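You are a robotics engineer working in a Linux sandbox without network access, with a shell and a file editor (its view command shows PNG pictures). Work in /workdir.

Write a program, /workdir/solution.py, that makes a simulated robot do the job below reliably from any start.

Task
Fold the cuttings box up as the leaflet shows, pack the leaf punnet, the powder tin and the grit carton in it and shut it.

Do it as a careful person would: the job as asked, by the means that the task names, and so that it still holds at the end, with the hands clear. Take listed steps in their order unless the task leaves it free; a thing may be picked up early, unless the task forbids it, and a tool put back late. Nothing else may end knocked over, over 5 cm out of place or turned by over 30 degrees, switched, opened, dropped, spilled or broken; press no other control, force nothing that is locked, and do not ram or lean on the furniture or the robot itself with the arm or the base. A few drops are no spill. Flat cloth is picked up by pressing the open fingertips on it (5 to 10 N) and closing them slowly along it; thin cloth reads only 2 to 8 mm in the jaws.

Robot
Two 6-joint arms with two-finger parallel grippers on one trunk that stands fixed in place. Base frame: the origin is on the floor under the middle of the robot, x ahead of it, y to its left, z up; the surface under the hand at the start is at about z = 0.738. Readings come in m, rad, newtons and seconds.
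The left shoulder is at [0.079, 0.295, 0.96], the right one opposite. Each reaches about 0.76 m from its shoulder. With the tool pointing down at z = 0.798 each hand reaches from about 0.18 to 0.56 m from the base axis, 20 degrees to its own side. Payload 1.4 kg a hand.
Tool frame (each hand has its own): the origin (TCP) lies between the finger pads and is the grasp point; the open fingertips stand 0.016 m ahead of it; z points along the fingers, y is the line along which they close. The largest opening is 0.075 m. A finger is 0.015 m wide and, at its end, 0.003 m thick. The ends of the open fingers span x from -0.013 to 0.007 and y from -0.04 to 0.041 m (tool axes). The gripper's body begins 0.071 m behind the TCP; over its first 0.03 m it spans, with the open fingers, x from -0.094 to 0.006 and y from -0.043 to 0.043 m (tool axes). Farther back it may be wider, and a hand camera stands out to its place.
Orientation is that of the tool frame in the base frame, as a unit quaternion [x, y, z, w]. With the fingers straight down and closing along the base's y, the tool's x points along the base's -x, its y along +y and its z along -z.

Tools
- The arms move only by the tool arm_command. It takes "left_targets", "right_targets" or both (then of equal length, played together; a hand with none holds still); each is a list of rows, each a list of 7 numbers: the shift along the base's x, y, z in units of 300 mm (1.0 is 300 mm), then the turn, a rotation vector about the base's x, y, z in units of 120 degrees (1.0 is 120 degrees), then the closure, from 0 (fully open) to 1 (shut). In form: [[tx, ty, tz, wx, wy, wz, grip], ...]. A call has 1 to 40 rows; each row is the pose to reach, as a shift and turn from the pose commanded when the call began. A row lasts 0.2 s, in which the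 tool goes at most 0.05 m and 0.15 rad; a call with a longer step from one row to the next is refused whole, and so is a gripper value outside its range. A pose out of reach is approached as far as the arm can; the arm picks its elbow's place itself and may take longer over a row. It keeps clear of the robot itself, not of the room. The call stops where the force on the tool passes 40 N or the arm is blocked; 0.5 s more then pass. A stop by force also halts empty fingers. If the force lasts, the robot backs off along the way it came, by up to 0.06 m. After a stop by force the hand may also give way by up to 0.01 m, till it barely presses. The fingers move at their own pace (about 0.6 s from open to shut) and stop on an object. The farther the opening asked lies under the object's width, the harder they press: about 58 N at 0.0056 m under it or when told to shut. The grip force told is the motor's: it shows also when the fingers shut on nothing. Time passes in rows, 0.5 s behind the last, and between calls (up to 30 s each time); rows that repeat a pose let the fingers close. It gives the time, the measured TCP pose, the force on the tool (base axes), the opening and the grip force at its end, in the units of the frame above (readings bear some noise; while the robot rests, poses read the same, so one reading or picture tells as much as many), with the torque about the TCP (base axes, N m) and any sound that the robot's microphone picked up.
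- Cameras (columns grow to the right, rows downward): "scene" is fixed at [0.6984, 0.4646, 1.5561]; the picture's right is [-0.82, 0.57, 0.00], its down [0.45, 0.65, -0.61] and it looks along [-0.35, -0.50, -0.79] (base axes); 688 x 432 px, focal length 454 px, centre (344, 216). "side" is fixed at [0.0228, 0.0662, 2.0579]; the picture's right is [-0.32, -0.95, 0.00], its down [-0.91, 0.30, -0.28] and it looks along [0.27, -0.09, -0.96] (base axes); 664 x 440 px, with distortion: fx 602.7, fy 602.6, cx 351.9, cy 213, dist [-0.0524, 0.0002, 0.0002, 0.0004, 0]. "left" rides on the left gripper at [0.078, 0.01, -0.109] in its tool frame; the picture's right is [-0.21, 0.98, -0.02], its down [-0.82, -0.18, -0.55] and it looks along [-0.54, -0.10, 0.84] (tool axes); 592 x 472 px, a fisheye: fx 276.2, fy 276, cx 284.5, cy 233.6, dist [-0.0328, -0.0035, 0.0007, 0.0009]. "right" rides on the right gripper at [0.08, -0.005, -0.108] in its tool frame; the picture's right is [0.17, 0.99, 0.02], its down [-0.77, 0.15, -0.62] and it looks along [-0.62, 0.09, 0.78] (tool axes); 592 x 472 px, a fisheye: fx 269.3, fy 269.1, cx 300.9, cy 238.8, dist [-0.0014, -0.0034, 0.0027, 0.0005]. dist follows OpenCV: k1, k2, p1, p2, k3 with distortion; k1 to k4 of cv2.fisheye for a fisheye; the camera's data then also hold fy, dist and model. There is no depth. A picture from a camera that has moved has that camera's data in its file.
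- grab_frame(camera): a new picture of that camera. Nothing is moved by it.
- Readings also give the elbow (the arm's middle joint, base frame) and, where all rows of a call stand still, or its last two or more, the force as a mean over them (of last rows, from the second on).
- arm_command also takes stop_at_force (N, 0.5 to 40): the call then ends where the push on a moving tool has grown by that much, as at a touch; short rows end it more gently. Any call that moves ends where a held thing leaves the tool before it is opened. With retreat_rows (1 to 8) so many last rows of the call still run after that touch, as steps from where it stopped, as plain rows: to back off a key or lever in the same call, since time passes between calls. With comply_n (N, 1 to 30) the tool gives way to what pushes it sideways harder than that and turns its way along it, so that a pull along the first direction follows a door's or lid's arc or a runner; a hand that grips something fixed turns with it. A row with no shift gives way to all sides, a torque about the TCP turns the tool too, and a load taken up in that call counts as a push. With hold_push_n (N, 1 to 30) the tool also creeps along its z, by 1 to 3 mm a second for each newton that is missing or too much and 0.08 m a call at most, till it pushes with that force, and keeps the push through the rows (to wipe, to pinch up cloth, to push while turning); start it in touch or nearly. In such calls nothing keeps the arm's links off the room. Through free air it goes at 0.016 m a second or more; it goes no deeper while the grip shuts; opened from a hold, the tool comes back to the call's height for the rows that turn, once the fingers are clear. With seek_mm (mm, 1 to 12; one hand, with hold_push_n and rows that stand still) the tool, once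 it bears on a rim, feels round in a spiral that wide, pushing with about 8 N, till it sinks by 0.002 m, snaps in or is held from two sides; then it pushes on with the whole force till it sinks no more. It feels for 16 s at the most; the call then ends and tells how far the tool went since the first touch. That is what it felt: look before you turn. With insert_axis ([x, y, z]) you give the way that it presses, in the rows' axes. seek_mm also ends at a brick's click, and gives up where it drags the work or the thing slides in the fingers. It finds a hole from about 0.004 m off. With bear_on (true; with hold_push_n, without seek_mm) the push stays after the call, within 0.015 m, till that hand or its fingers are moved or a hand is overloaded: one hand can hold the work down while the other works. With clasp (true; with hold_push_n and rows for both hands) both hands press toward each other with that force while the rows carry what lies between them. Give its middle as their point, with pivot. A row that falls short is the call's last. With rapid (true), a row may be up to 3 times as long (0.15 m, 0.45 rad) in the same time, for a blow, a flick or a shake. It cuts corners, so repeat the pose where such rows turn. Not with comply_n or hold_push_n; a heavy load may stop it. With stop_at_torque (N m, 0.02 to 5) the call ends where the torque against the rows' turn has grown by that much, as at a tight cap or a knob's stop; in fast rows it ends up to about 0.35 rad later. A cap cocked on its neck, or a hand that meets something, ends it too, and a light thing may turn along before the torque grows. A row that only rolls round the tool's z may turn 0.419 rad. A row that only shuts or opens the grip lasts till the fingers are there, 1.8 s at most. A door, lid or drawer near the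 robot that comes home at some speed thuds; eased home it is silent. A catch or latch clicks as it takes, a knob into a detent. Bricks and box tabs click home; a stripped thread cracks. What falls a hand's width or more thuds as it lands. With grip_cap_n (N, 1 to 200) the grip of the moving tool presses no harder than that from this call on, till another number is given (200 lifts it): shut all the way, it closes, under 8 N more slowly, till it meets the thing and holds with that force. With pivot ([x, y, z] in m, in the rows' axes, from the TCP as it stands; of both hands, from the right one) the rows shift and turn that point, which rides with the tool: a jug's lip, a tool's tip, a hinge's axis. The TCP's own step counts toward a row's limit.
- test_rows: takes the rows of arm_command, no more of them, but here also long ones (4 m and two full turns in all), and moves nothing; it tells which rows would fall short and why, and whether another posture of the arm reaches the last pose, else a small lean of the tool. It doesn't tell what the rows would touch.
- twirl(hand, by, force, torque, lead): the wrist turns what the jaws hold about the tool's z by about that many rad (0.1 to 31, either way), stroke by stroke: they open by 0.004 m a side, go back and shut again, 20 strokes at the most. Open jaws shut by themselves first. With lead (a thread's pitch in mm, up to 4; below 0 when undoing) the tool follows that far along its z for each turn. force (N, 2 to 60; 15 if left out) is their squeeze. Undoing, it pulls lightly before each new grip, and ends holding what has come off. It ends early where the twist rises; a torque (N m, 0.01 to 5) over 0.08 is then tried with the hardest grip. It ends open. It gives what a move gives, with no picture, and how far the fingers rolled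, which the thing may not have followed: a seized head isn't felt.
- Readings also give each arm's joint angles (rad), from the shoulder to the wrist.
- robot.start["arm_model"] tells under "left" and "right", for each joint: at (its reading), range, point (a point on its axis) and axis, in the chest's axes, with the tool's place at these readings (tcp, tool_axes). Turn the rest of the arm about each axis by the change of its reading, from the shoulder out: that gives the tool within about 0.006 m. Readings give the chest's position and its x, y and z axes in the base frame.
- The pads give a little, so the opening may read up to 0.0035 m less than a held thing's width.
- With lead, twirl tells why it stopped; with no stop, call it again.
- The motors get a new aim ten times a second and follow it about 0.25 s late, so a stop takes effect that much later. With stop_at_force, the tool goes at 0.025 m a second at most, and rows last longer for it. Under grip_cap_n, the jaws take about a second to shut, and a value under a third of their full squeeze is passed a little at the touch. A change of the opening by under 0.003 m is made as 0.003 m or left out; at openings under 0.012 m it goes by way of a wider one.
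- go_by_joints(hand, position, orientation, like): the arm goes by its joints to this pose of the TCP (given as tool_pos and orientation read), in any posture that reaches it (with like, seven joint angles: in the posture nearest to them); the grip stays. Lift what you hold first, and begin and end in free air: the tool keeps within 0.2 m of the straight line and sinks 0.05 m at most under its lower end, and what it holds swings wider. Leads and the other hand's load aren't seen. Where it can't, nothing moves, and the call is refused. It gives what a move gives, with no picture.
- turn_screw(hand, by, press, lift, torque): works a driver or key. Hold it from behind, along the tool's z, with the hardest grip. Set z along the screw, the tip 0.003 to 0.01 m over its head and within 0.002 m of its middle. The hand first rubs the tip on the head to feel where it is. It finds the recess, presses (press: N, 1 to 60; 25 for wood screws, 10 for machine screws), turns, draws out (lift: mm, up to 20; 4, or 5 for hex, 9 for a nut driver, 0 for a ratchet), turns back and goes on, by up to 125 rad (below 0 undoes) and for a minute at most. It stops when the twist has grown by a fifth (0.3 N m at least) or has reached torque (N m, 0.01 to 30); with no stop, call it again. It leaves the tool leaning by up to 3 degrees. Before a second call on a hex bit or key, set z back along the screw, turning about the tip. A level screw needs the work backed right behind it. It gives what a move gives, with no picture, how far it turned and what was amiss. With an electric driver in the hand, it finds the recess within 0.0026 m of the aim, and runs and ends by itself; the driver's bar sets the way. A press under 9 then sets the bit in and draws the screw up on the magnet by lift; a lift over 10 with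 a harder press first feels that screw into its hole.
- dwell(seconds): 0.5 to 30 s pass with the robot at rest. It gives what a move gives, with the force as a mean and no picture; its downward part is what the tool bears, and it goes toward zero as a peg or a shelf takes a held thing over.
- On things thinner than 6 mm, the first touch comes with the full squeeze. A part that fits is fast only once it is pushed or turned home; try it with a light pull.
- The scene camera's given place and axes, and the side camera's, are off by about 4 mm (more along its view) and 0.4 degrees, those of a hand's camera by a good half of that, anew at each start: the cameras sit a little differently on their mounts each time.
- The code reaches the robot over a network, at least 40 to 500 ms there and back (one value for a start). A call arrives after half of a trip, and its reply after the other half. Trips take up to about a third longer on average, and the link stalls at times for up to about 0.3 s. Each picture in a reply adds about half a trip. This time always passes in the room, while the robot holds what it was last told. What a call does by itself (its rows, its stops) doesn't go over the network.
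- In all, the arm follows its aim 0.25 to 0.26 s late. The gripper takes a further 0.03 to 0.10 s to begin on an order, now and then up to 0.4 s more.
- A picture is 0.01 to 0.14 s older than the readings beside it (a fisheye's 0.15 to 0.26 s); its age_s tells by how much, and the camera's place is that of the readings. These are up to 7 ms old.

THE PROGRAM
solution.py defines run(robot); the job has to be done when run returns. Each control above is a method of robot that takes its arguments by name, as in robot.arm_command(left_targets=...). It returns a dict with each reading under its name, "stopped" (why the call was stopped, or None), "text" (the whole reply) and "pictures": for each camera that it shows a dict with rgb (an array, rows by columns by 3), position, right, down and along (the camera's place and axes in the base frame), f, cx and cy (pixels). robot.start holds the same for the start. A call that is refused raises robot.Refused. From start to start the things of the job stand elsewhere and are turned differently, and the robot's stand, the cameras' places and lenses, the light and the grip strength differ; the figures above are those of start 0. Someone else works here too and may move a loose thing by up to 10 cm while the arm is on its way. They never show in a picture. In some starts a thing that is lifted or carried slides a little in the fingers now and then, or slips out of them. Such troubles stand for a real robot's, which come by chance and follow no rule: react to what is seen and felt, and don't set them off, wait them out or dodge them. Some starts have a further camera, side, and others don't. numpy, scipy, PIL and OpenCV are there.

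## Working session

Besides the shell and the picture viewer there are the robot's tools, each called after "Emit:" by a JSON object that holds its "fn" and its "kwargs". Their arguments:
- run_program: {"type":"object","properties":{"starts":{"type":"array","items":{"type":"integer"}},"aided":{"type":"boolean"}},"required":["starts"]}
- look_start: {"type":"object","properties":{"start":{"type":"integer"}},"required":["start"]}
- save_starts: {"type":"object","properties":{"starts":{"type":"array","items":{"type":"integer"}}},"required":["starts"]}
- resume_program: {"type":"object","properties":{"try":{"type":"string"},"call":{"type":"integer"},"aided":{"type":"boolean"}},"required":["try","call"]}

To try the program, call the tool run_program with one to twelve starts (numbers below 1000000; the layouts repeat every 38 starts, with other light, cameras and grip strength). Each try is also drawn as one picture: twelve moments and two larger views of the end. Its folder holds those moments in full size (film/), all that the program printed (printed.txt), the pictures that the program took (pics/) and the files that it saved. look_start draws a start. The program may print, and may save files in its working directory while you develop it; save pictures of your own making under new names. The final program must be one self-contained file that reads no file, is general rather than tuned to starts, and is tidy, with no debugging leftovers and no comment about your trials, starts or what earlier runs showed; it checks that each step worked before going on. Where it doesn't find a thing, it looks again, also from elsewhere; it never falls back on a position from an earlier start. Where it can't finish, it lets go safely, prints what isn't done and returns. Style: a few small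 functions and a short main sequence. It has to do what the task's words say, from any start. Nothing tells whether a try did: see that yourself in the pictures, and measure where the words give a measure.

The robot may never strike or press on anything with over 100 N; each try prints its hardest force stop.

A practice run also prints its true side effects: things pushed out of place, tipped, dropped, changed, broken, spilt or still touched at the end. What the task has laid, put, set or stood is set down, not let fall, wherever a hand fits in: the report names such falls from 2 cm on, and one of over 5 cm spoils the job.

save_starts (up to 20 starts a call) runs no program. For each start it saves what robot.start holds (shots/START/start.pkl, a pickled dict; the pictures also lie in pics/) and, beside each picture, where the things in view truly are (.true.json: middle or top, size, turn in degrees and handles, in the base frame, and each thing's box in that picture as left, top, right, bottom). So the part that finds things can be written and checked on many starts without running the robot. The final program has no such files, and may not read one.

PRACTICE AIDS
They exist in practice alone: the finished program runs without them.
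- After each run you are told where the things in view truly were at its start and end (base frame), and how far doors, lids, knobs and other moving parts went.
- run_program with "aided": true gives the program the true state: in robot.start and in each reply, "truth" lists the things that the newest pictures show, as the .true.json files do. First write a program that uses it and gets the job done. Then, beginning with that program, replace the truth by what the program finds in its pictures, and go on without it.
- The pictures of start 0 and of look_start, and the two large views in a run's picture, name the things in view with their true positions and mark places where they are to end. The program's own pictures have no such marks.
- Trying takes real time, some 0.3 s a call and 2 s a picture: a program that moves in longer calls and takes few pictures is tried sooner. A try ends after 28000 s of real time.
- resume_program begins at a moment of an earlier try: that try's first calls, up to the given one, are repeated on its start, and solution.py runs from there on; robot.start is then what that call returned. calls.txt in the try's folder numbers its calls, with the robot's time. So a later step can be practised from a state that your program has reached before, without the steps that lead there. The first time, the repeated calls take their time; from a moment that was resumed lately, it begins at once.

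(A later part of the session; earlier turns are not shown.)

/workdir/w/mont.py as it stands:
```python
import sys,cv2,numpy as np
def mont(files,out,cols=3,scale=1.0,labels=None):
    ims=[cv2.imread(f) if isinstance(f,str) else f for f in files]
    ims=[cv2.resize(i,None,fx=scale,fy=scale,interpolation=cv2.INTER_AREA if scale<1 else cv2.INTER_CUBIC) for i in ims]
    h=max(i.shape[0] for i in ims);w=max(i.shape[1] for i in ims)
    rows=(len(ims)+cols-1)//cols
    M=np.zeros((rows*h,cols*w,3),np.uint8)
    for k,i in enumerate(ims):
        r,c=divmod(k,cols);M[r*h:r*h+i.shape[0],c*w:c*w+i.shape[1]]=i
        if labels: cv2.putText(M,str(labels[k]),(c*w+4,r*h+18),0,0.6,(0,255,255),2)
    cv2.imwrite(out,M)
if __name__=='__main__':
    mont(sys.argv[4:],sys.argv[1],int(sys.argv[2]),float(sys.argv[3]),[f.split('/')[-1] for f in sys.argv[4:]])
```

View /workdir/w/a.png

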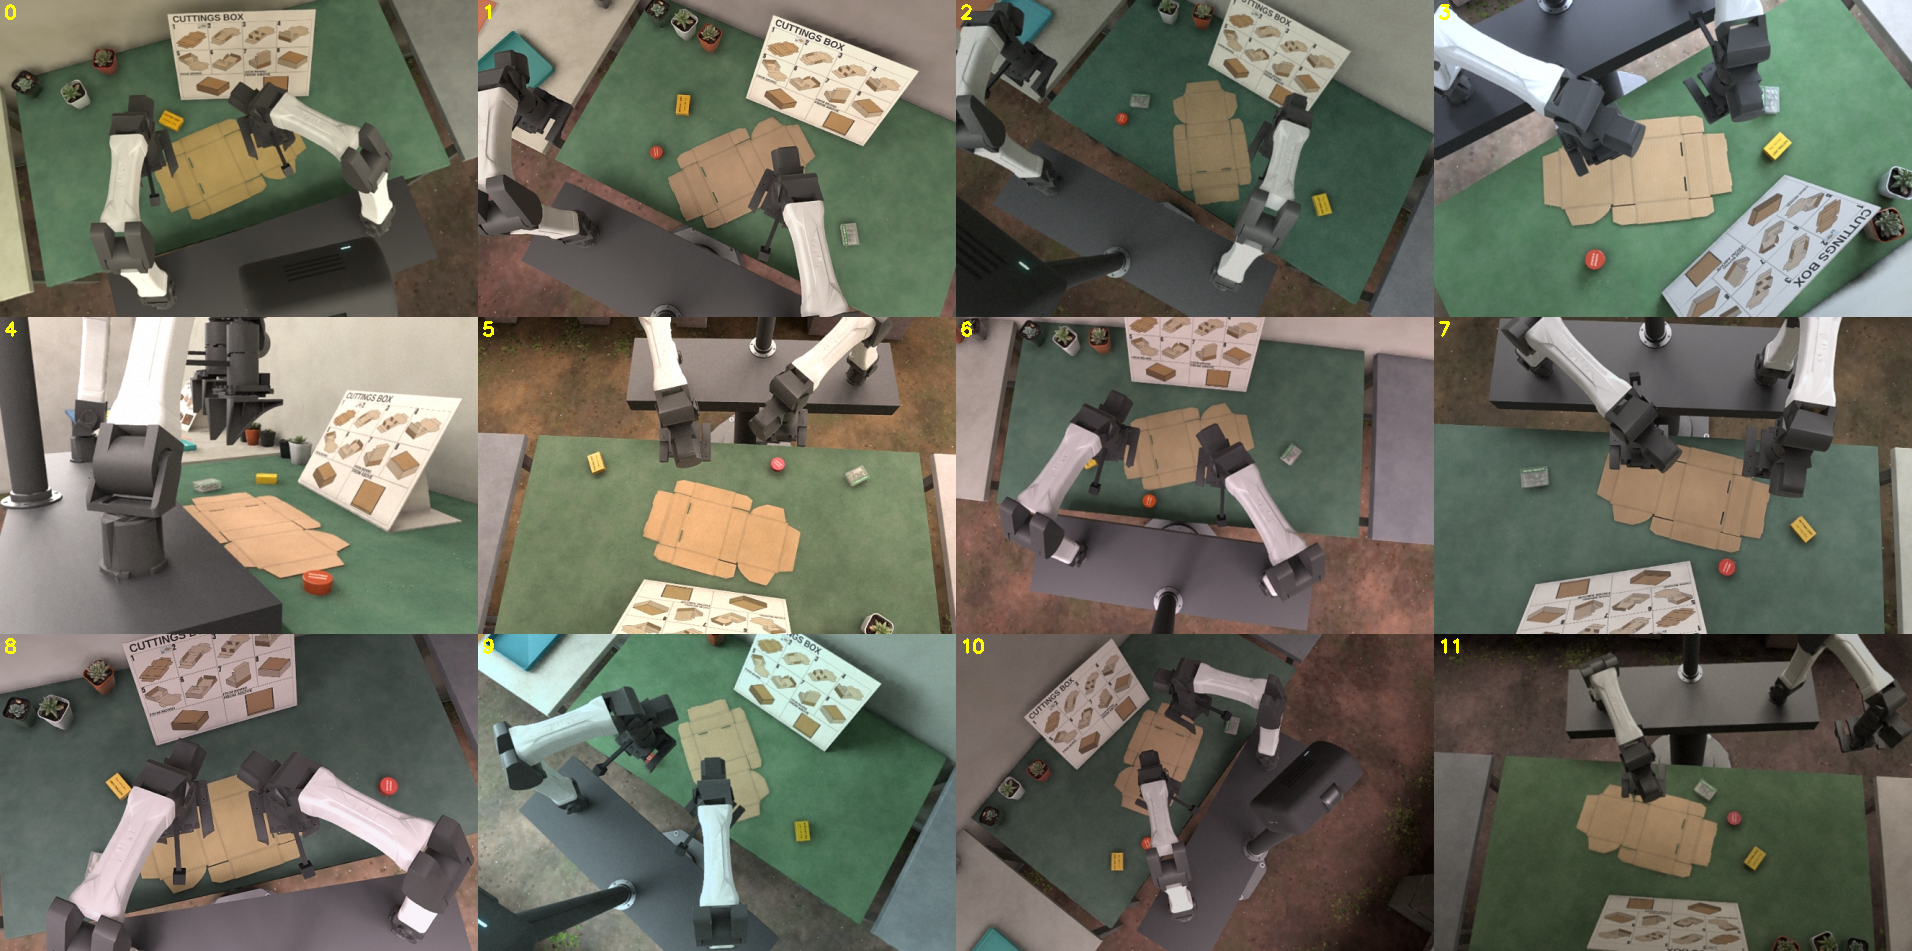

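View /workdir/w/b.png

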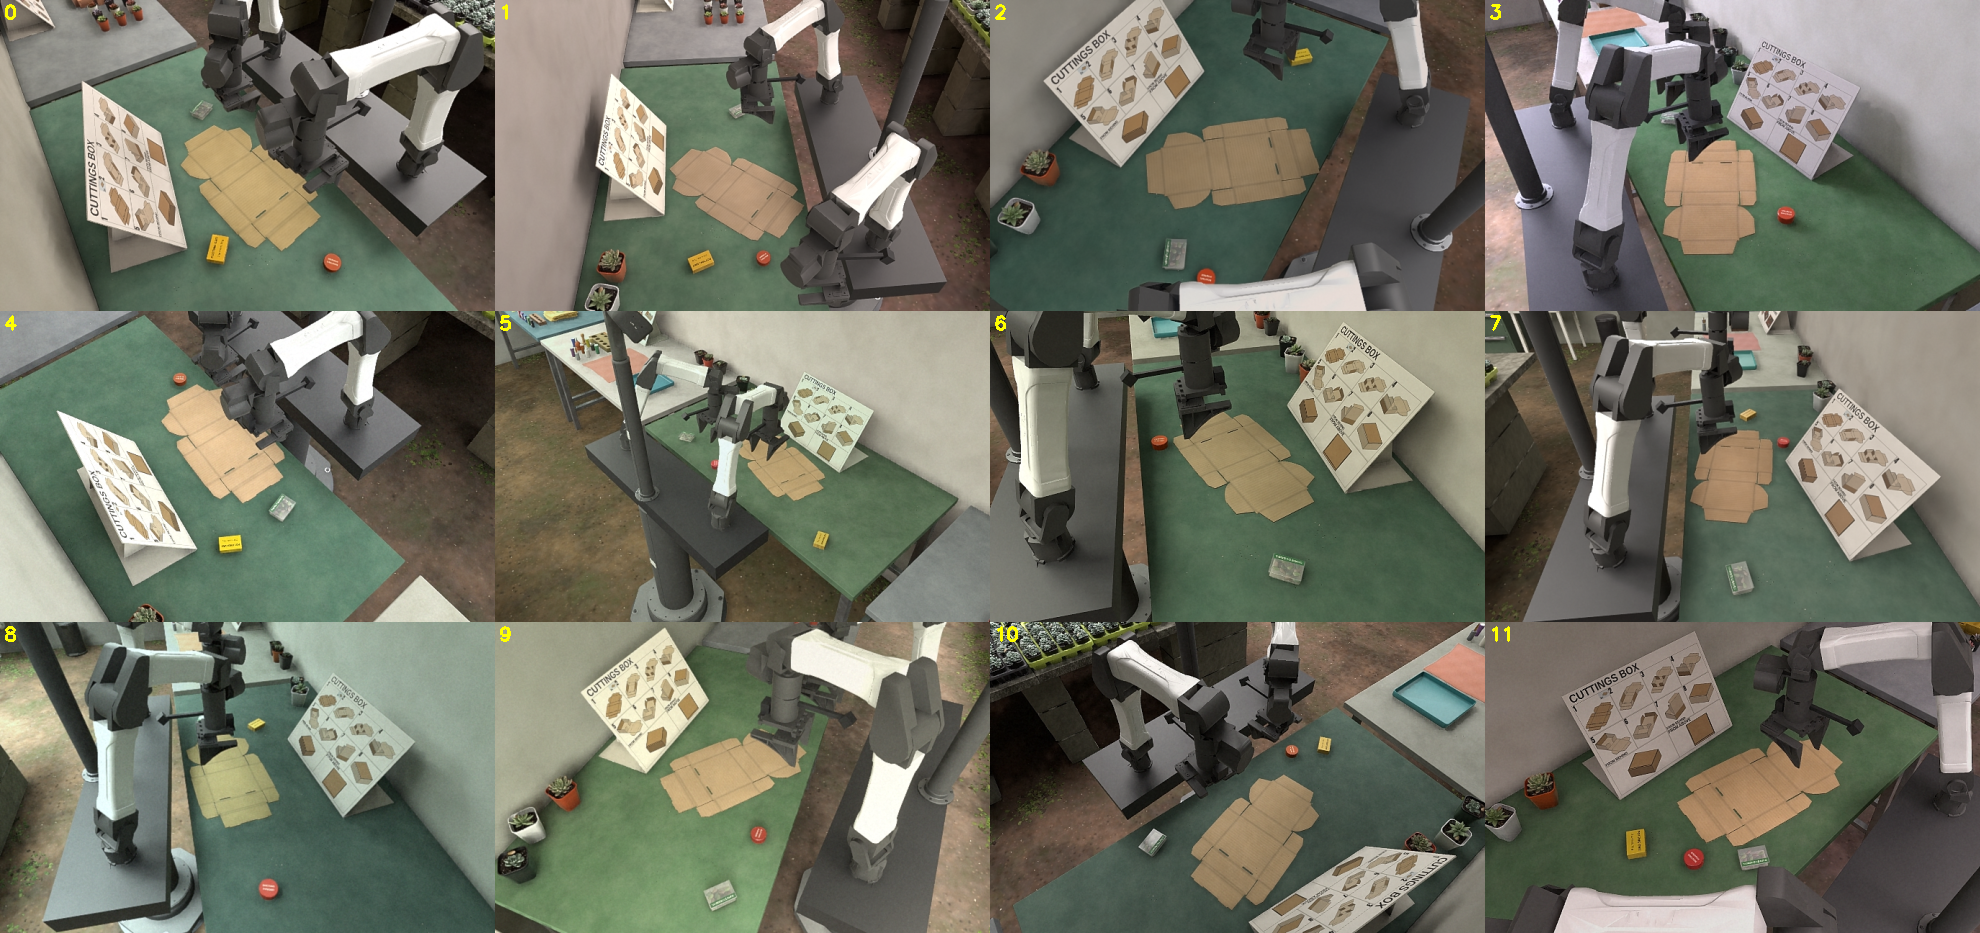

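```bash
cd /workdir && cat > w/cam.py <<'E'
import numpy as np, cv2, pickle, json, glob
def project(c,P):
    P=np.asarray(P,float)-np.asarray(c['position'])
    x,y,z=P@np.asarray(c['right']),P@np.asarray(c['down']),P@np.asarray(c['along'])
    m=c.get('model'); k=c.get('dist')
    if m=='fisheye':
        r=np.hypot(x,y)+1e-12; t=np.arctan2(r,z)
        td=t*(1+k[0]*t**2+k[1]*t**4+k[2]*t**6+k[3]*t**8)
        a,b=x/r*td,y/r*td
    else:
        a,b=x/z,y/z
        if k is not None:
            r2=a*a+b*b; g=1+k[0]*r2+k[1]*r2**2+k[4]*r2**3
            a,b=a*g+2*k[2]*a*b+k[3]*(r2+2*a*a), b*g+k[2]*(r2+2*b*b)+2*k[3]*a*b
    return np.stack([c['cx']+c['f']*a,c['cy']+c.get('fy',c['f'])*b],-1)
def load(s):
    d=pickle.load(open(f'/workdir/shots/{s}/start.pkl','rb'))
    T={}
    for f in glob.glob(f'/workdir/shots/{s}/pics/*.true.json'):
        for t in json.load(open(f))['things']: T[t['name']]=t
    return d,T
def boxframe(T):
    b=T['cuttings box']; c=np.array(T['cuttings box']['centre'])
    yaw=np.radians(b['yaw'])
    if 'cuttings box lid flap' in T and 'cuttings box inner wall' in T:
        v=np.array(T['cuttings box lid flap']['handles'][0])+T['cuttings box lid flap']['pivot']-np.array(T['cuttings box inner wall']['handles'][0])-T['cuttings box inner wall']['pivot']
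        yaw=np.arctan2(v[1],v[0])-np.pi/2
    R=np.array([[np.cos(yaw),-np.sin(yaw),0],[np.sin(yaw),np.cos(yaw),0],[0,0,1]])
    return c,R
E
cat > w/geo.py <<'E'
from cam import *
from collections import defaultdict
A=defaultdict(list)
for s in range(38):
    d,T=load(s); c,R=boxframe(T)
    for n,t in T.items():
        if 'cuttings' not in n: continue
        for k in ['centre','pivot','top']:
            if k in t: A[n,k].append((np.array(t[k])-c)@R)
        if 'handles' in t: A[n,'handle'].append((np.array(t['handles'][0])-c)@R)
        if 'axis' in t: A[n,'axis'].append((np.array(t['axis']))@R/1000)
        if 'now' in t: A[n,'now'].append(np.array([t['now']/1000]))
for k in sorted(A): print(k,np.round(np.mean(A[k],0)*1000,1),np.round(np.std(A[k],0)*1000,1),len(A[k]))
ims=[]
for s in [3,5,2,7,0,8]:
    d,T=load(s); c,R=boxframe(T)
    cam=d['pictures'][{0:'right',2:'scene'}.get(s,'side')]
    v,u=np.mgrid[-170:170:0.5,-320:220:0.5]
    P=c+np.stack([v,u,0*u+1.5],-1)/1000@R.T
    uv=project(cam,P).astype(np.float32)
    ims.append(cv2.remap(cam['rgb'][...,::-1],uv[...,0],uv[...,1],cv2.INTER_CUBIC))
from mont import mont
mont(ims[:2]+ims[2:3]+ims[4:5],'/workdir/w/a.png',2,0.9)
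E
cd w && python3 geo.py
```

```text
('cuttings box', 'centre') [0. 0. 0.] [0. 0. 0.] 38
('cuttings box back wall', 'axis') [1. 0. 0.] [0. 0. 0.] 38
('cuttings box back wall', 'centre') [ 0.1 94.7  0. ] [0.5 0.4 0. ] 38
('cuttings box back wall', 'now') [0.] [0.] 38
('cuttings box back wall', 'pivot') [ 0.1 68.9  0. ] [0.4 0.4 0. ] 38
('cuttings box front wall', 'axis') [-1. -0.  0.] [0. 0. 0.] 38
('cuttings box front wall', 'centre') [  0.  -94.8   0. ] [0.6 0.4 0. ] 38
('cuttings box front wall', 'now') [0.] [0.] 38
('cuttings box front wall', 'pivot') [  0.  -69.1   0. ] [0.5 0.5 0. ] 38
('cuttings box inner wall', 'axis') [-1. -0.  0.] [0. 0. 0.] 30
('cuttings box inner wall', 'centre') [ 1.000e-01 -1.521e+02  0.000e+00] [0.6 0.4 0. ] 30
('cuttings box inner wall', 'handle') [   0.2 -169.2    0. ] [0.7 0.5 0. ] 30
('cuttings box inner wall', 'now') [0.] [0.] 30
('cuttings box inner wall', 'pivot') [ 1.00e-01 -1.27e+02  0.00e+00] [0.5 0.5 0. ] 30
('cuttings box inside', 'top') [0.1 1.6 1.5] [0.3 0.5 0.5] 38
('cuttings box left back ear', 'axis') [1. 0. 0.] [0. 0. 0.] 29
('cuttings box left back ear', 'centre') [-106.8   94.3    0. ] [0.5 0.5 0. ] 29
('cuttings box left back ear', 'handle') [-96.7 116.2   0. ] [0.6 0.5 0. ] 29
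('cuttings box left back ear', 'now') [0.] [0.] 29
('cuttings box left back ear', 'pivot') [-107.7   65.6    0. ] [0.4 0.6 0. ] 29
('cuttings box left front ear', 'axis') [-1. -0.  0.] [0. 0. 0.] 22
('cuttings box left front ear', 'centre') [-106.8  -95.2    0. ] [0.4 0.5 0. ] 22
('cuttings box left front ear', 'handle') [ -96.7 -118.     0. ] [0.5 0.5 0. ] 22
('cuttings box left front ear', 'now') [0.] [0.] 22
('cuttings box left front ear', 'pivot') [-107.5  -66.     0. ] [0.5 0.5 0. ] 22
('cuttings box left lid wing', 'axis') [-0.  1.  0.] [0. 0. 0.] 28
('cuttings box left lid wing', 'centre') [-96.1 187.3   0. ] [0.7 0.4 0. ] 28
('cuttings box left lid wing', 'handle') [-111.8  199.3    0. ] [0.8 0.5 0. ] 28
('cuttings box left lid wing', 'now') [0.] [0.] 28
('cuttings box left lid wing', 'pivot') [-76.9 184.2   0. ] [0.7 0.4 0. ] 28
('cuttings box left side', 'axis') [-0.  1.  0.] [0. 0. 0.] 26
('cuttings box left side', 'centre') [-1.07e+02 -1.00e-01  0.00e+00] [0.4 0.6 0. ] 26
('cuttings box left side', 'now') [0.] [0.] 26
('cuttings box left side', 'pivot') [-81.5  -0.    0. ] [0.3 0.3 0. ] 26
('cuttings box lid', 'axis') [ 1. -0.  0.] [0. 0. 0.] 36
('cuttings box lid', 'centre') [  0.2 184.2   0. ] [0.7 0.4 0. ] 36
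('cuttings box lid', 'now') [0.] [0.] 36
('cuttings box lid', 'pivot') [  0.2 120.    0. ] [0.5 0.5 0. ] 36
('cuttings box lid flap', 'axis') [ 1. -0.  0.] [0. 0. 0.] 26
('cuttings box lid flap', 'centre') [2.000e-01 2.692e+02 0.000e+00] [0.6 0.4 0. ] 26
('cuttings box lid flap', 'handle') [  0.3 283.    0. ] [0.8 0.4 0. ] 26
('cuttings box lid flap', 'now') [0.] [0.] 26
('cuttings box lid flap', 'pivot') [2.00e-01 2.48e+02 0.00e+00] [0.6 0.4 0. ] 26
('cuttings box right back ear', 'axis') [1. 0. 0.] [0. 0. 0.] 27
('cuttings box right back ear', 'centre') [107.1  94.1   0. ] [0.6 0.6 0. ] 27
('cuttings box right back ear', 'handle') [102.9 116.    0. ] [0.5 0.6 0. ] 27
('cuttings box right back ear', 'now') [0.] [0.] 27
('cuttings box right back ear', 'pivot') [107.9  65.5   0. ] [0.4 0.6 0. ] 27
('cuttings box right front ear', 'axis') [-1.  0.  0.] [0. 0. 0.] 25
('cuttings box right front ear', 'centre') [107.  -95.1   0. ] [0.7 0.7 0. ] 25
('cuttings box right front ear', 'handle') [ 102.8 -117.9    0. ] [0.7 0.6 0. ] 25
('cuttings box right front ear', 'now') [0.] [0.] 25
('cuttings box right front ear', 'pivot') [107.7 -65.8   0. ] [0.4 0.7 0. ] 25
('cuttings box right lid wing', 'axis') [-0. -1.  0.] [0. 0. 0.] 33
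('cuttings box right lid wing', 'centre') [ 96.2 187.1   0. ] [0.6 0.5 0. ] 33
('cuttings box right lid wing', 'handle') [112.2 199.3   0. ] [0.7 0.6 0. ] 33
('cuttings box right lid wing', 'now') [0.] [0.] 33
('cuttings box right lid wing', 'pivot') [ 77.2 184.2   0. ] [0.5 0.5 0. ] 33
('cuttings box right side', 'axis') [-0. -1.  0.] [0. 0. 0.] 25
('cuttings box right side', 'centre') [ 1.071e+02 -1.000e-01  0.000e+00] [0.3 0.6 0. ] 25
('cuttings box right side', 'now') [0.] [0.] 25
('cuttings box right side', 'pivot') [81.5 -0.1  0. ] [0.4 0.6 0. ] 25
('cuttings box wall top', 'axis') [-1. -0.  0.] [0. 0. 0.] 35
('cuttings box wall top', 'centre') [ 1.000e-01 -1.238e+02  0.000e+00] [0.6 0.5 0. ] 35
('cuttings box wall top', 'now') [0.] [0.] 35
('cuttings box wall top', 'pivot') [   0.2 -120.2    0. ] [0.6 0.4 0. ] 35
```

View /workdir/w/a.png

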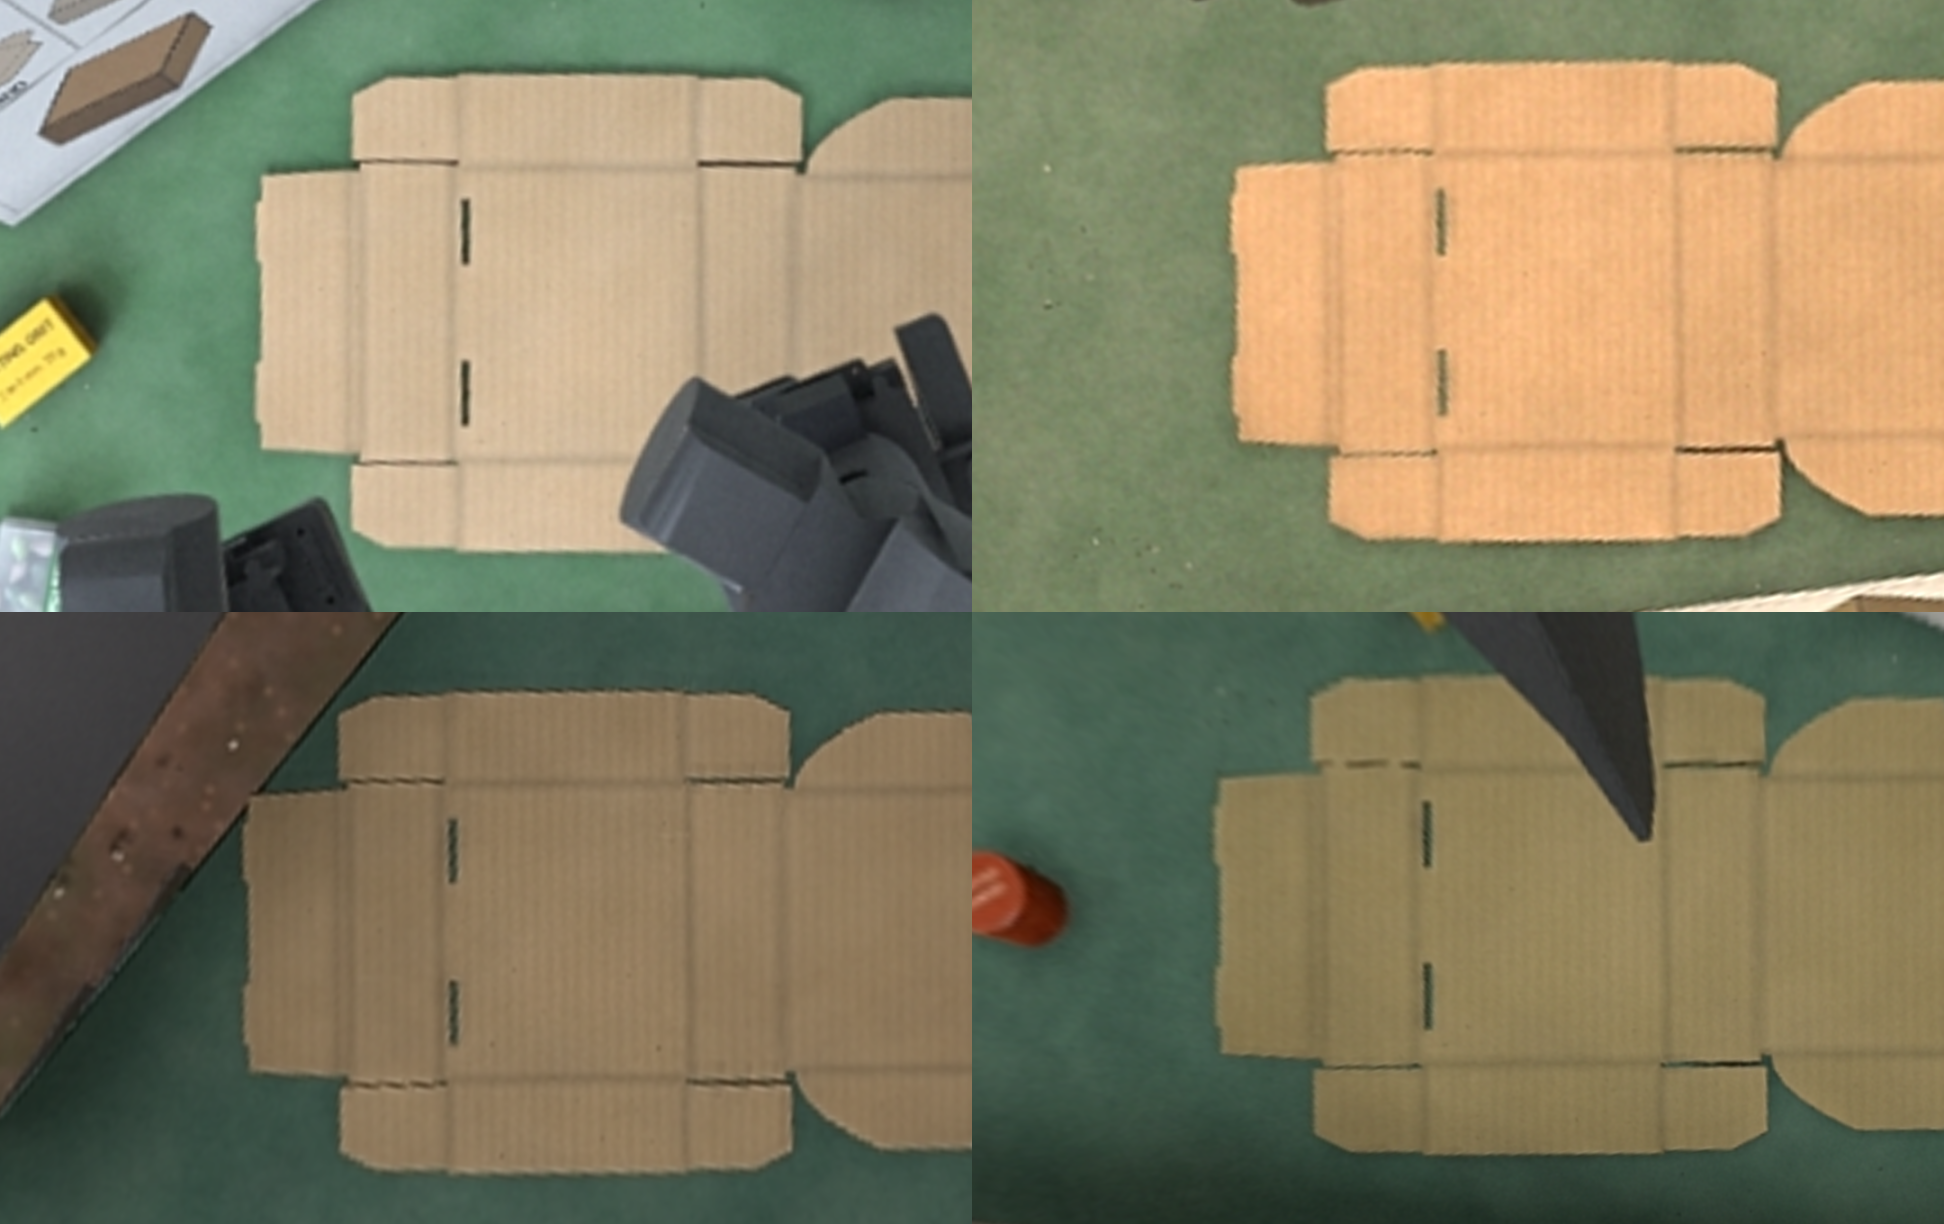

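```bash
cd /workdir
cat > solution.py <<'E'
import numpy as np, pickle, os
from scipy.spatial.transform import Rotation as Rot
def tool(z,y):
    z=np.array(z,float);z/=np.linalg.norm(z);y=np.array(y,float);y-=z*(y@z);y/=np.linalg.norm(y)
    return Rot.from_matrix(np.stack([np.cross(y,z),y,z],1))
def run(robot):
    print(os.getcwd(), os.listdir('.'), [a for a in dir(robot) if a[0]!='_'])
    s=robot.start
    cmd={h:(np.array(s[h+'_tool_pos']),Rot.from_quat(s[h+'_orientation'])) for h in('left','right')}
    log=[]
    def go(T,**k):
        n=1
        for h,(p,R,g) in T.items():
            n=max(n,int(np.linalg.norm(p-cmd[h][0])/0.04)+1,int((R*cmd[h][1].inv()).magnitude()/0.13)+1)
        a={}
        for h,(p,R,g) in T.items():
            d=np.array(p)-cmd[h][0];w=(R*cmd[h][1].inv()).as_rotvec()
            a[h+'_targets']=[[*(d*i/n/0.3),*(w*i/n/np.radians(120)),g] for i in range(1,n+1)]
            cmd[h]=(np.array(p),R)
        print(robot.test_rows(**a)['text'])
        r=robot.arm_command(**a,**k)
        print(T and {h:(v[0],v[1].as_quat().round(3)) for h,v in T.items()});print(r['text'],list(r),list(r['pictures']));log.append(r)
        return r
    D=tool([0,0,-1],[0,1,0])
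    go({'left':([0.36,0.08,0.84],D,1),'right':([0.36,-0.1,0.84],tool([0,1,-0.8],[-1,0,0]),0)})
    for c in('right','scene'): r=robot.grab_frame(camera=c);log.append(r)
    print(r['text'],list(r))
    go({'left':([0.36,0.08,0.84],tool([0,0,-1],[1,0,0]),1)})
    log.append(robot.grab_frame(camera='right'));log.append(robot.grab_frame(camera='left'))
    go({'left':([0.36,0.08,0.84],tool([0,0,-1],[1,0,0]),0)})
    log.append(robot.grab_frame(camera='right'))
    pickle.dump([dict(l) for l in log],open('log.pkl','wb'))
E
```

```text
(no output)
```

Emit:
{"fn": "run_program", "kwargs": {"starts": [0], "aided": true}}

```text
start 0: the program ran to its end; ended at 10 s after 11 calls; force stops 0; side effects: none; picture: runs/003_start0/film.png
truly, at the start (base frame, m): cuttings box middle [0.387, 0.072, 0.739], turned -174.0 degrees; leaf punnet middle [0.358, -0.304, 0.748], turned 26.0 degrees; cuttings box inside top [0.387, 0.07, 0.741], turned -174.0 degrees; powder tin middle [0.362, 0.353, 0.748], turned -54.0 degrees; grit carton middle [0.577, 0.16, 0.748], turned -134.0 degrees; cuttings box right lid wing middle [0.311, -0.124, 0.739], turned to 0.0 degrees (shut 90.0, open 0.0); cuttings box right back ear middle [0.29, -0.033, 0.739], turned to 0.0 degrees (shut 90.0, open 0.0); cuttings box lid middle [0.406, -0.111, 0.739], turned to -0.0 degrees (shut 90.0, open 0.0); cuttings box back wall middle [0.397, -0.022, 0.739], turned to -0.0 degrees (shut 90.0, open 0.0); cuttings box inner wall middle [0.371, 0.223, 0.739], turned to -0.0 degrees (shut 90.0, open 0.0); cuttings box lid flap middle [0.415, -0.196, 0.739], turned to 0.0 degrees (shut 90.0, open 0.0); cuttings box wall top middle [0.374, 0.195, 0.739], turned to -0.0 degrees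 (shut 90.0, open 0.0); cuttings box right side middle [0.28, 0.061, 0.739], turned to -0.0 degrees (shut 90.0, open 0.0); cuttings box front wall middle [0.377, 0.166, 0.739], turned to -0.0 degrees (shut 90.0, open 0.0); cuttings box right front ear middle [0.27, 0.155, 0.739], turned to -0.0 degrees (shut 90.0, open 0.0); cuttings box left lid wing middle [0.502, -0.104, 0.739], turned to 0.0 degrees (shut 90.0, open 0.0)
truly, at the end (base frame, m): cuttings box middle [0.387, 0.072, 0.739], turned -174.0 degrees; leaf punnet middle [0.358, -0.304, 0.748], turned 26.0 degrees; cuttings box inside top [0.387, 0.07, 0.741], turned -174.0 degrees; powder tin middle [0.362, 0.353, 0.748], turned -54.0 degrees; grit carton middle [0.577, 0.16, 0.748], turned -134.0 degrees; cuttings box lid middle [0.406, -0.111, 0.739], turned to -0.0 degrees (shut 90.0, open 0.0); cuttings box right lid wing middle [0.311, -0.124, 0.739], turned to 0.0 degrees (shut 90.0, open 0.0); cuttings box front wall middle [0.377, 0.166, 0.739], turned to -0.0 degrees (shut 90.0, open 0.0); cuttings box back wall middle [0.397, -0.022, 0.739], turned to -0.0 degrees (shut 90.0, open 0.0); cuttings box right side middle [0.28, 0.061, 0.739], turned to -0.0 degrees (shut 90.0, open 0.0); cuttings box right back ear middle [0.29, -0.033, 0.739], turned to 0.0 degrees (shut 90.0, open 0.0); cuttings box wall top middle [0.374, 0.195, 0.739], turned to -0.0 degrees (shut 90.0, open 0.0); cuttings box lid flap middle [0.415, -0.196, 0.739], turned to 0.0 degrees (shut 90.0, open 0.0); cuttings box right front ear middle [0.27, 0.155, 0.739], turned to -0.0 degrees (shut 90.0, open 0.0); cuttings box left side middle [0.493, 0.083, 0.739], turned to -0.0 degrees (shut 90.0, open 0.0); cuttings box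 inner wall middle [0.371, 0.223, 0.739], turned to -0.0 degrees (shut 90.0, open 0.0)
truly, parts that move: cuttings box right lid wing turns from 90 (shut) to 0 (open) degrees: 0 at the start, 0 to 0 on the way, 0 at the end; cuttings box right back ear turns from 90 (shut) to 0 (open) degrees: 0 at the start, 0 to 0 on the way, 0 at the end; cuttings box lid turns from 90 (shut) to 0 (open) degrees: -0 at the start, -0 to -0 on the way, -0 at the end; cuttings box back wall turns from 90 (shut) to 0 (open) degrees: -0 at the start, -0 to -0 on the way, -0 at the end; cuttings box inner wall turns from 90 (shut) to 0 (open) degrees: -0 at the start, -0 to -0 on the way, -0 at the end; cuttings box lid flap turns from 90 (shut) to 0 (open) degrees: 0 at the start, 0 to 0 on the way, 0 at the end; cuttings box wall top turns from 90 (shut) to 0 (open) degrees: -0 at the start, -0 to -0 on the way, -0 at the end; cuttings box right side turns from 90 (shut) to 0 (open) degrees: -0 at the start, -0 to -0 on the way, -0 at the end
: [0.01, 0.01, 0.08]
left_width: 0.0
left_grasp_force: 39.5
left_joint angles: [0.723, 0.6, 0.0, 1.618, 0.929, 1.571, -0.845]
left_elbow: [0.1869, 0.1881, 1.1779]
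right_tool_pos: [0.3589, -0.099, 0.8417]
right_orientation: [-0.637, 0.639, 0.305, 0.306]
right_contact_force: [-0.8, 0.1, 0.5]
right_ft_torque: [-0.01, 0.01, 0.0]
right_width: 0.075
right_grasp_force: 0.1
right_joint angles: [0.319, 0.291, 0.0, 2.227, 0.248, 0.738, -1.08]
right_elbow: [0.1511, -0.27, 1.2131]
left joints allow a turn about the tool's z of: [1.222, -2.967]
chest position: [0.0, -0.0, 0.96]
chest axes: [[1.0, 0.0, 0.0], [0.0, 1.0, 0.0], [0.0, 0.0, 1.0]] ['stopped', 'text', 'clock', 'left_tool_pos', 'left_orientation', 'left_contact_force', 'left_ft_torque', 'left_width', 'left_grasp_force', 'left_joint angles', 'left_elbow', 'right_tool_pos', 'right_orientation', 'right_contact_force', 'right_ft_torque', 'right_width', 'right_grasp_force', 'right_joint angles', 'right_elbow', "left joints allow a turn about the tool's z of", 'chest position', 'chest axes', 'truth', 'pictures'] []
every row is in reach
{'left': ([0.36, 0.08, 0.84], array([0.707, 0.707, 0.   , 0.   ]))}
clock: 9.4
left_tool_pos: [0.3599, 0.08, 0.8386]
left_orientation: [0.706, 0.708, -0.001, -0.002]
left_contact_force: [-1.7, 1.4, -0.6]
left_mean force: [1.32, -0.85, -0.64]
left_ft_torque: [-0.04, -0.04, 0.0]
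left_width: 0.075
left_grasp_force: 0.1
left_joint angles: [0.723, 0.599, 0.0, 1.618, 0.929, 1.571, -0.848]
left_elbow: [0.187, 0.189, 1.178]
right_tool_pos: [0.3589, -0.099, 0.8417]
right_orientation: [-0.637, 0.639, 0.305, 0.306]
right_contact_force: [-1.2, 0.3, -0.1]
right_mean force: [-1.32, 0.01, 0.23]
right_ft_torque: [-0.04, 0.02, 0.02]
right_width: 0.075
right_grasp_force: 0.2
right_joint angles: [0.319, 0.291, 0.0, 2.227, 0.248, 0.738, -1.08]
right_elbow: [0.1511, -0.27, 1.2131]
left joints allow a turn about the tool's z of: [1.222, -2.967]
chest position: [0.0, -0.0, 0.96]
chest axes: [[1.0, 0.0, 0.0], [0.0, 1.0, 0.0], [0.0, 0.0, 1.0]] ['stopped', 'text', 'clock', 'left_tool_pos', 'left_orientation', 'left_contact_force', 'left_mean force', 'left_ft_torque', 'left_width', 'left_grasp_force', 'left_joint angles', 'left_elbow', 'right_tool_pos', 'right_orientation', 'right_contact_force', 'right_mean force', 'right_ft_torque', 'right_width', 'right_grasp_force', 'right_joint angles', 'right_elbow', "left joints allow a turn about the tool's z of", 'chest position', 'chest axes', 'truth', 'pictures'] []
```

```bash
cd /workdir && ls -R runs/003_start0 | head -50; cat runs/003_start0/calls.txt; head -60 runs/003_start0/printed.txt | cut -c1-400
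```

```text
runs/003_start0:
calls.txt
film
film.png
log.pkl
pics
printed.txt
solution.py

runs/003_start0/film:
00_0s.png
01_0s.png
02_4s.png
03_4s.png
04_4s.png
05_4s.png
06_9s.png
07_9s.png
08_9s.png
09_9s.png
10_10s.png
11_10s.png

runs/003_start0/pics:
000_left.json
000_left.png
000_right.json
000_right.png
000_scene.json
000_scene.png
000_side.json
000_side.png
003_right.json
003_right.png
004_scene.json
004_scene.png
007_right.json
007_right.png
008_left.json
008_left.png
012_right.json
012_right.png
1 0.1 s test_rows
2 3.6 s arm_command
3 3.7 s grab_frame
4 4.0 s grab_frame
5 4.2 s test_rows
6 7.5 s arm_command
7 7.6 s grab_frame
8 7.9 s grab_frame
9 8.1 s test_rows
10 9.4 s arm_command
11 9.6 s grab_frame
/workdir/runs/003_start0 ['.link', 'solution.py', 'printed.txt', 'pics'] ['Refused', 'start']
every row is in reach
{'left': ([0.36, 0.08, 0.84], array([0., 1., 0., 0.])), 'right': ([0.36, -0.1, 0.84], array([ 0.637, -0.637, -0.306, -0.306]))}
clock: 3.6
left_tool_pos: [0.3583, 0.0818, 0.8412]
left_orientation: [0.002, 1.0, 0.0, 0.001]
left_contact_force: [-4.0, 2.4, -0.6]
left_ft_torque: [-0.01, 0.02, 0.0]
left_width: 0.0
left_grasp_force: 40.1
left_joint angles: [0.567, 0.613, 0.0, 1.583, 0.944, 1.571, 0.565]
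left_elbow: [0.205, 0.2079, 1.1761]
right_tool_pos: [0.3588, -0.0988, 0.8417]
right_orientation: [-0.637, 0.639, 0.305, 0.306]
right_contact_force: [-3.4, -1.1, -0.7]
right_ft_torque: [-0.04, -0.05, -0.04]
right_width: 0.075
right_grasp_force: 0.0
right_joint angles: [0.319, 0.291, 0.0, 2.227, 0.248, 0.738, -1.08]
right_elbow: [0.1511, -0.27, 1.2131]
left joints allow a turn about the tool's z of: [2.793, -1.396]
right joints allow a turn about the tool's z of: [3.316, -0.873]
chest position: [0.0, -0.0, 0.96]
chest axes: [[1.0, 0.0, 0.0], [0.0, 1.0, 0.0], [0.0, 0.0, 1.0]] ['stopped', 'text', 'clock', 'left_tool_pos', 'left_orientation', 'left_contact_force', 'left_ft_torque', 'left_width', 'left_grasp_force', 'left_joint angles', 'left_elbow', 'right_tool_pos', 'right_orientation', 'right_contact_force', 'right_ft_torque', 'right_width', 'right_grasp_force', 'right_joint angles', 'right_elbow', "left j
taken ['stopped', 'text', 'taken', 'truth', 'pictures']
every row is in reach
{'left': ([0.36, 0.08, 0.84], array([0.707, 0.707, 0.   , 0.   ]))}
clock: 7.5
left_tool_pos: [0.3597, 0.0799, 0.8379]
left_orientation: [0.706, 0.708, 0.0, -0.002]
left_contact_force: [-2.0, 1.3, -0.8]
left_ft_torque: [0.01, 0.01, 0.08]
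left_width: 0.0
left_grasp_force: 39.5
left_joint angles: [0.723, 0.6, 0.0, 1.618, 0.929, 1.571, -0.845]
left_elbow: [0.1869, 0.1881, 1.1779]
right_tool_pos: [0.3589, -0.099, 0.8417]
right_orientation: [-0.637, 0.639, 0.305, 0.306]
right_contact_force: [-0.8, 0.1, 0.5]
right_ft_torque: [-0.01, 0.01, 0.0]
right_width: 0.075
right_grasp_force: 0.1
right_joint angles: [0.319, 0.291, 0.0, 2.227, 0.248, 0.738, -1.08]
right_elbow: [0.1511, -0.27, 1.2131]
left joints allow a turn about the tool's z of: [1.222, -2.967]
chest position: [0.0, -0.0, 0.96]
chest axes: [[1.0, 0.0, 0.0], [0.0, 1.0, 0.0], [0.0, 0.0, 1.0]] ['stopped', 'text', 'clock', 'left_tool_pos', 'left_orientation', 'left_contact_force', 'left_ft_torque', 'left_width', 'left_grasp_force', 'left_joint angles', 'left_elbow', 'right_tool_pos', 'right_orientation', 'right_contact_force', 'right_ft_torque', 'right_width', 'right_grasp_force', 'right_joint angles', 'right_elbow', "left j
every row is in reach
{'left': ([0.36, 0.08, 0.84], array([0.707, 0.707, 0.   , 0.   ]))}
clock: 9.4
left_tool_pos: [0.3599, 0.08, 0.8386]
left_orientation: [0.706, 0.708, -0.001, -0.002]
left_contact_force: [-1.7, 1.4, -0.6]
left_mean force: [1.32, -0.85, -0.64]
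left_ft_torque: [-0.04, -0.04, 0.0]
left_width: 0.075
left_grasp_force: 0.1
left_joint angles: [0.723, 0.599, 0.0, 1.618, 0.929, 1.571, -0.848]
left_elbow: [0.187, 0.189, 1.178]
right_tool_pos: [0.3589, -0.099, 0.8417]
```

View /workdir/runs/003_start0/film.png

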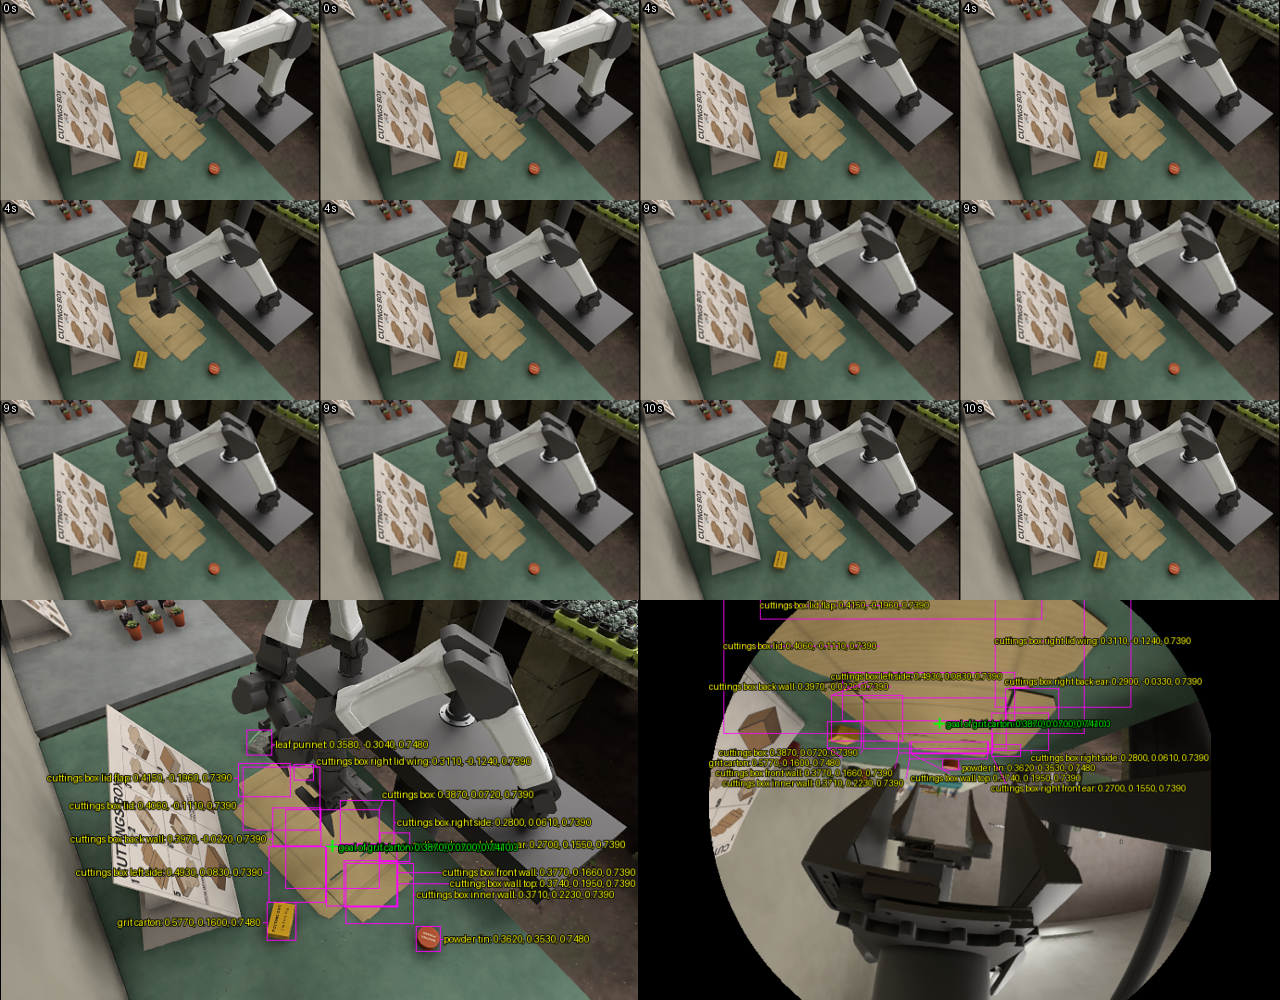

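```bash
cd /workdir && python3 -c "
import sys;sys.path.insert(0,'w')
from mont import mont
import cv2,numpy as np
g=lambda i:(255*(i/255.)**0.55).astype(np.uint8)
ims=[g(cv2.imread(f'runs/003_start0/pics/{n}.png'))[::-1,::-1][100:400,120:470] for n in ['003_right','007_right','008_left']]
a=g(cv2.imread('shots/4/pics/000_side.png'))[0:200,200:430]
ims.append(cv2.resize(a,(350,300),interpolation=cv2.INTER_CUBIC))
mont(ims,'w/a.png',2,2)
"
```

```text
(no output)
```

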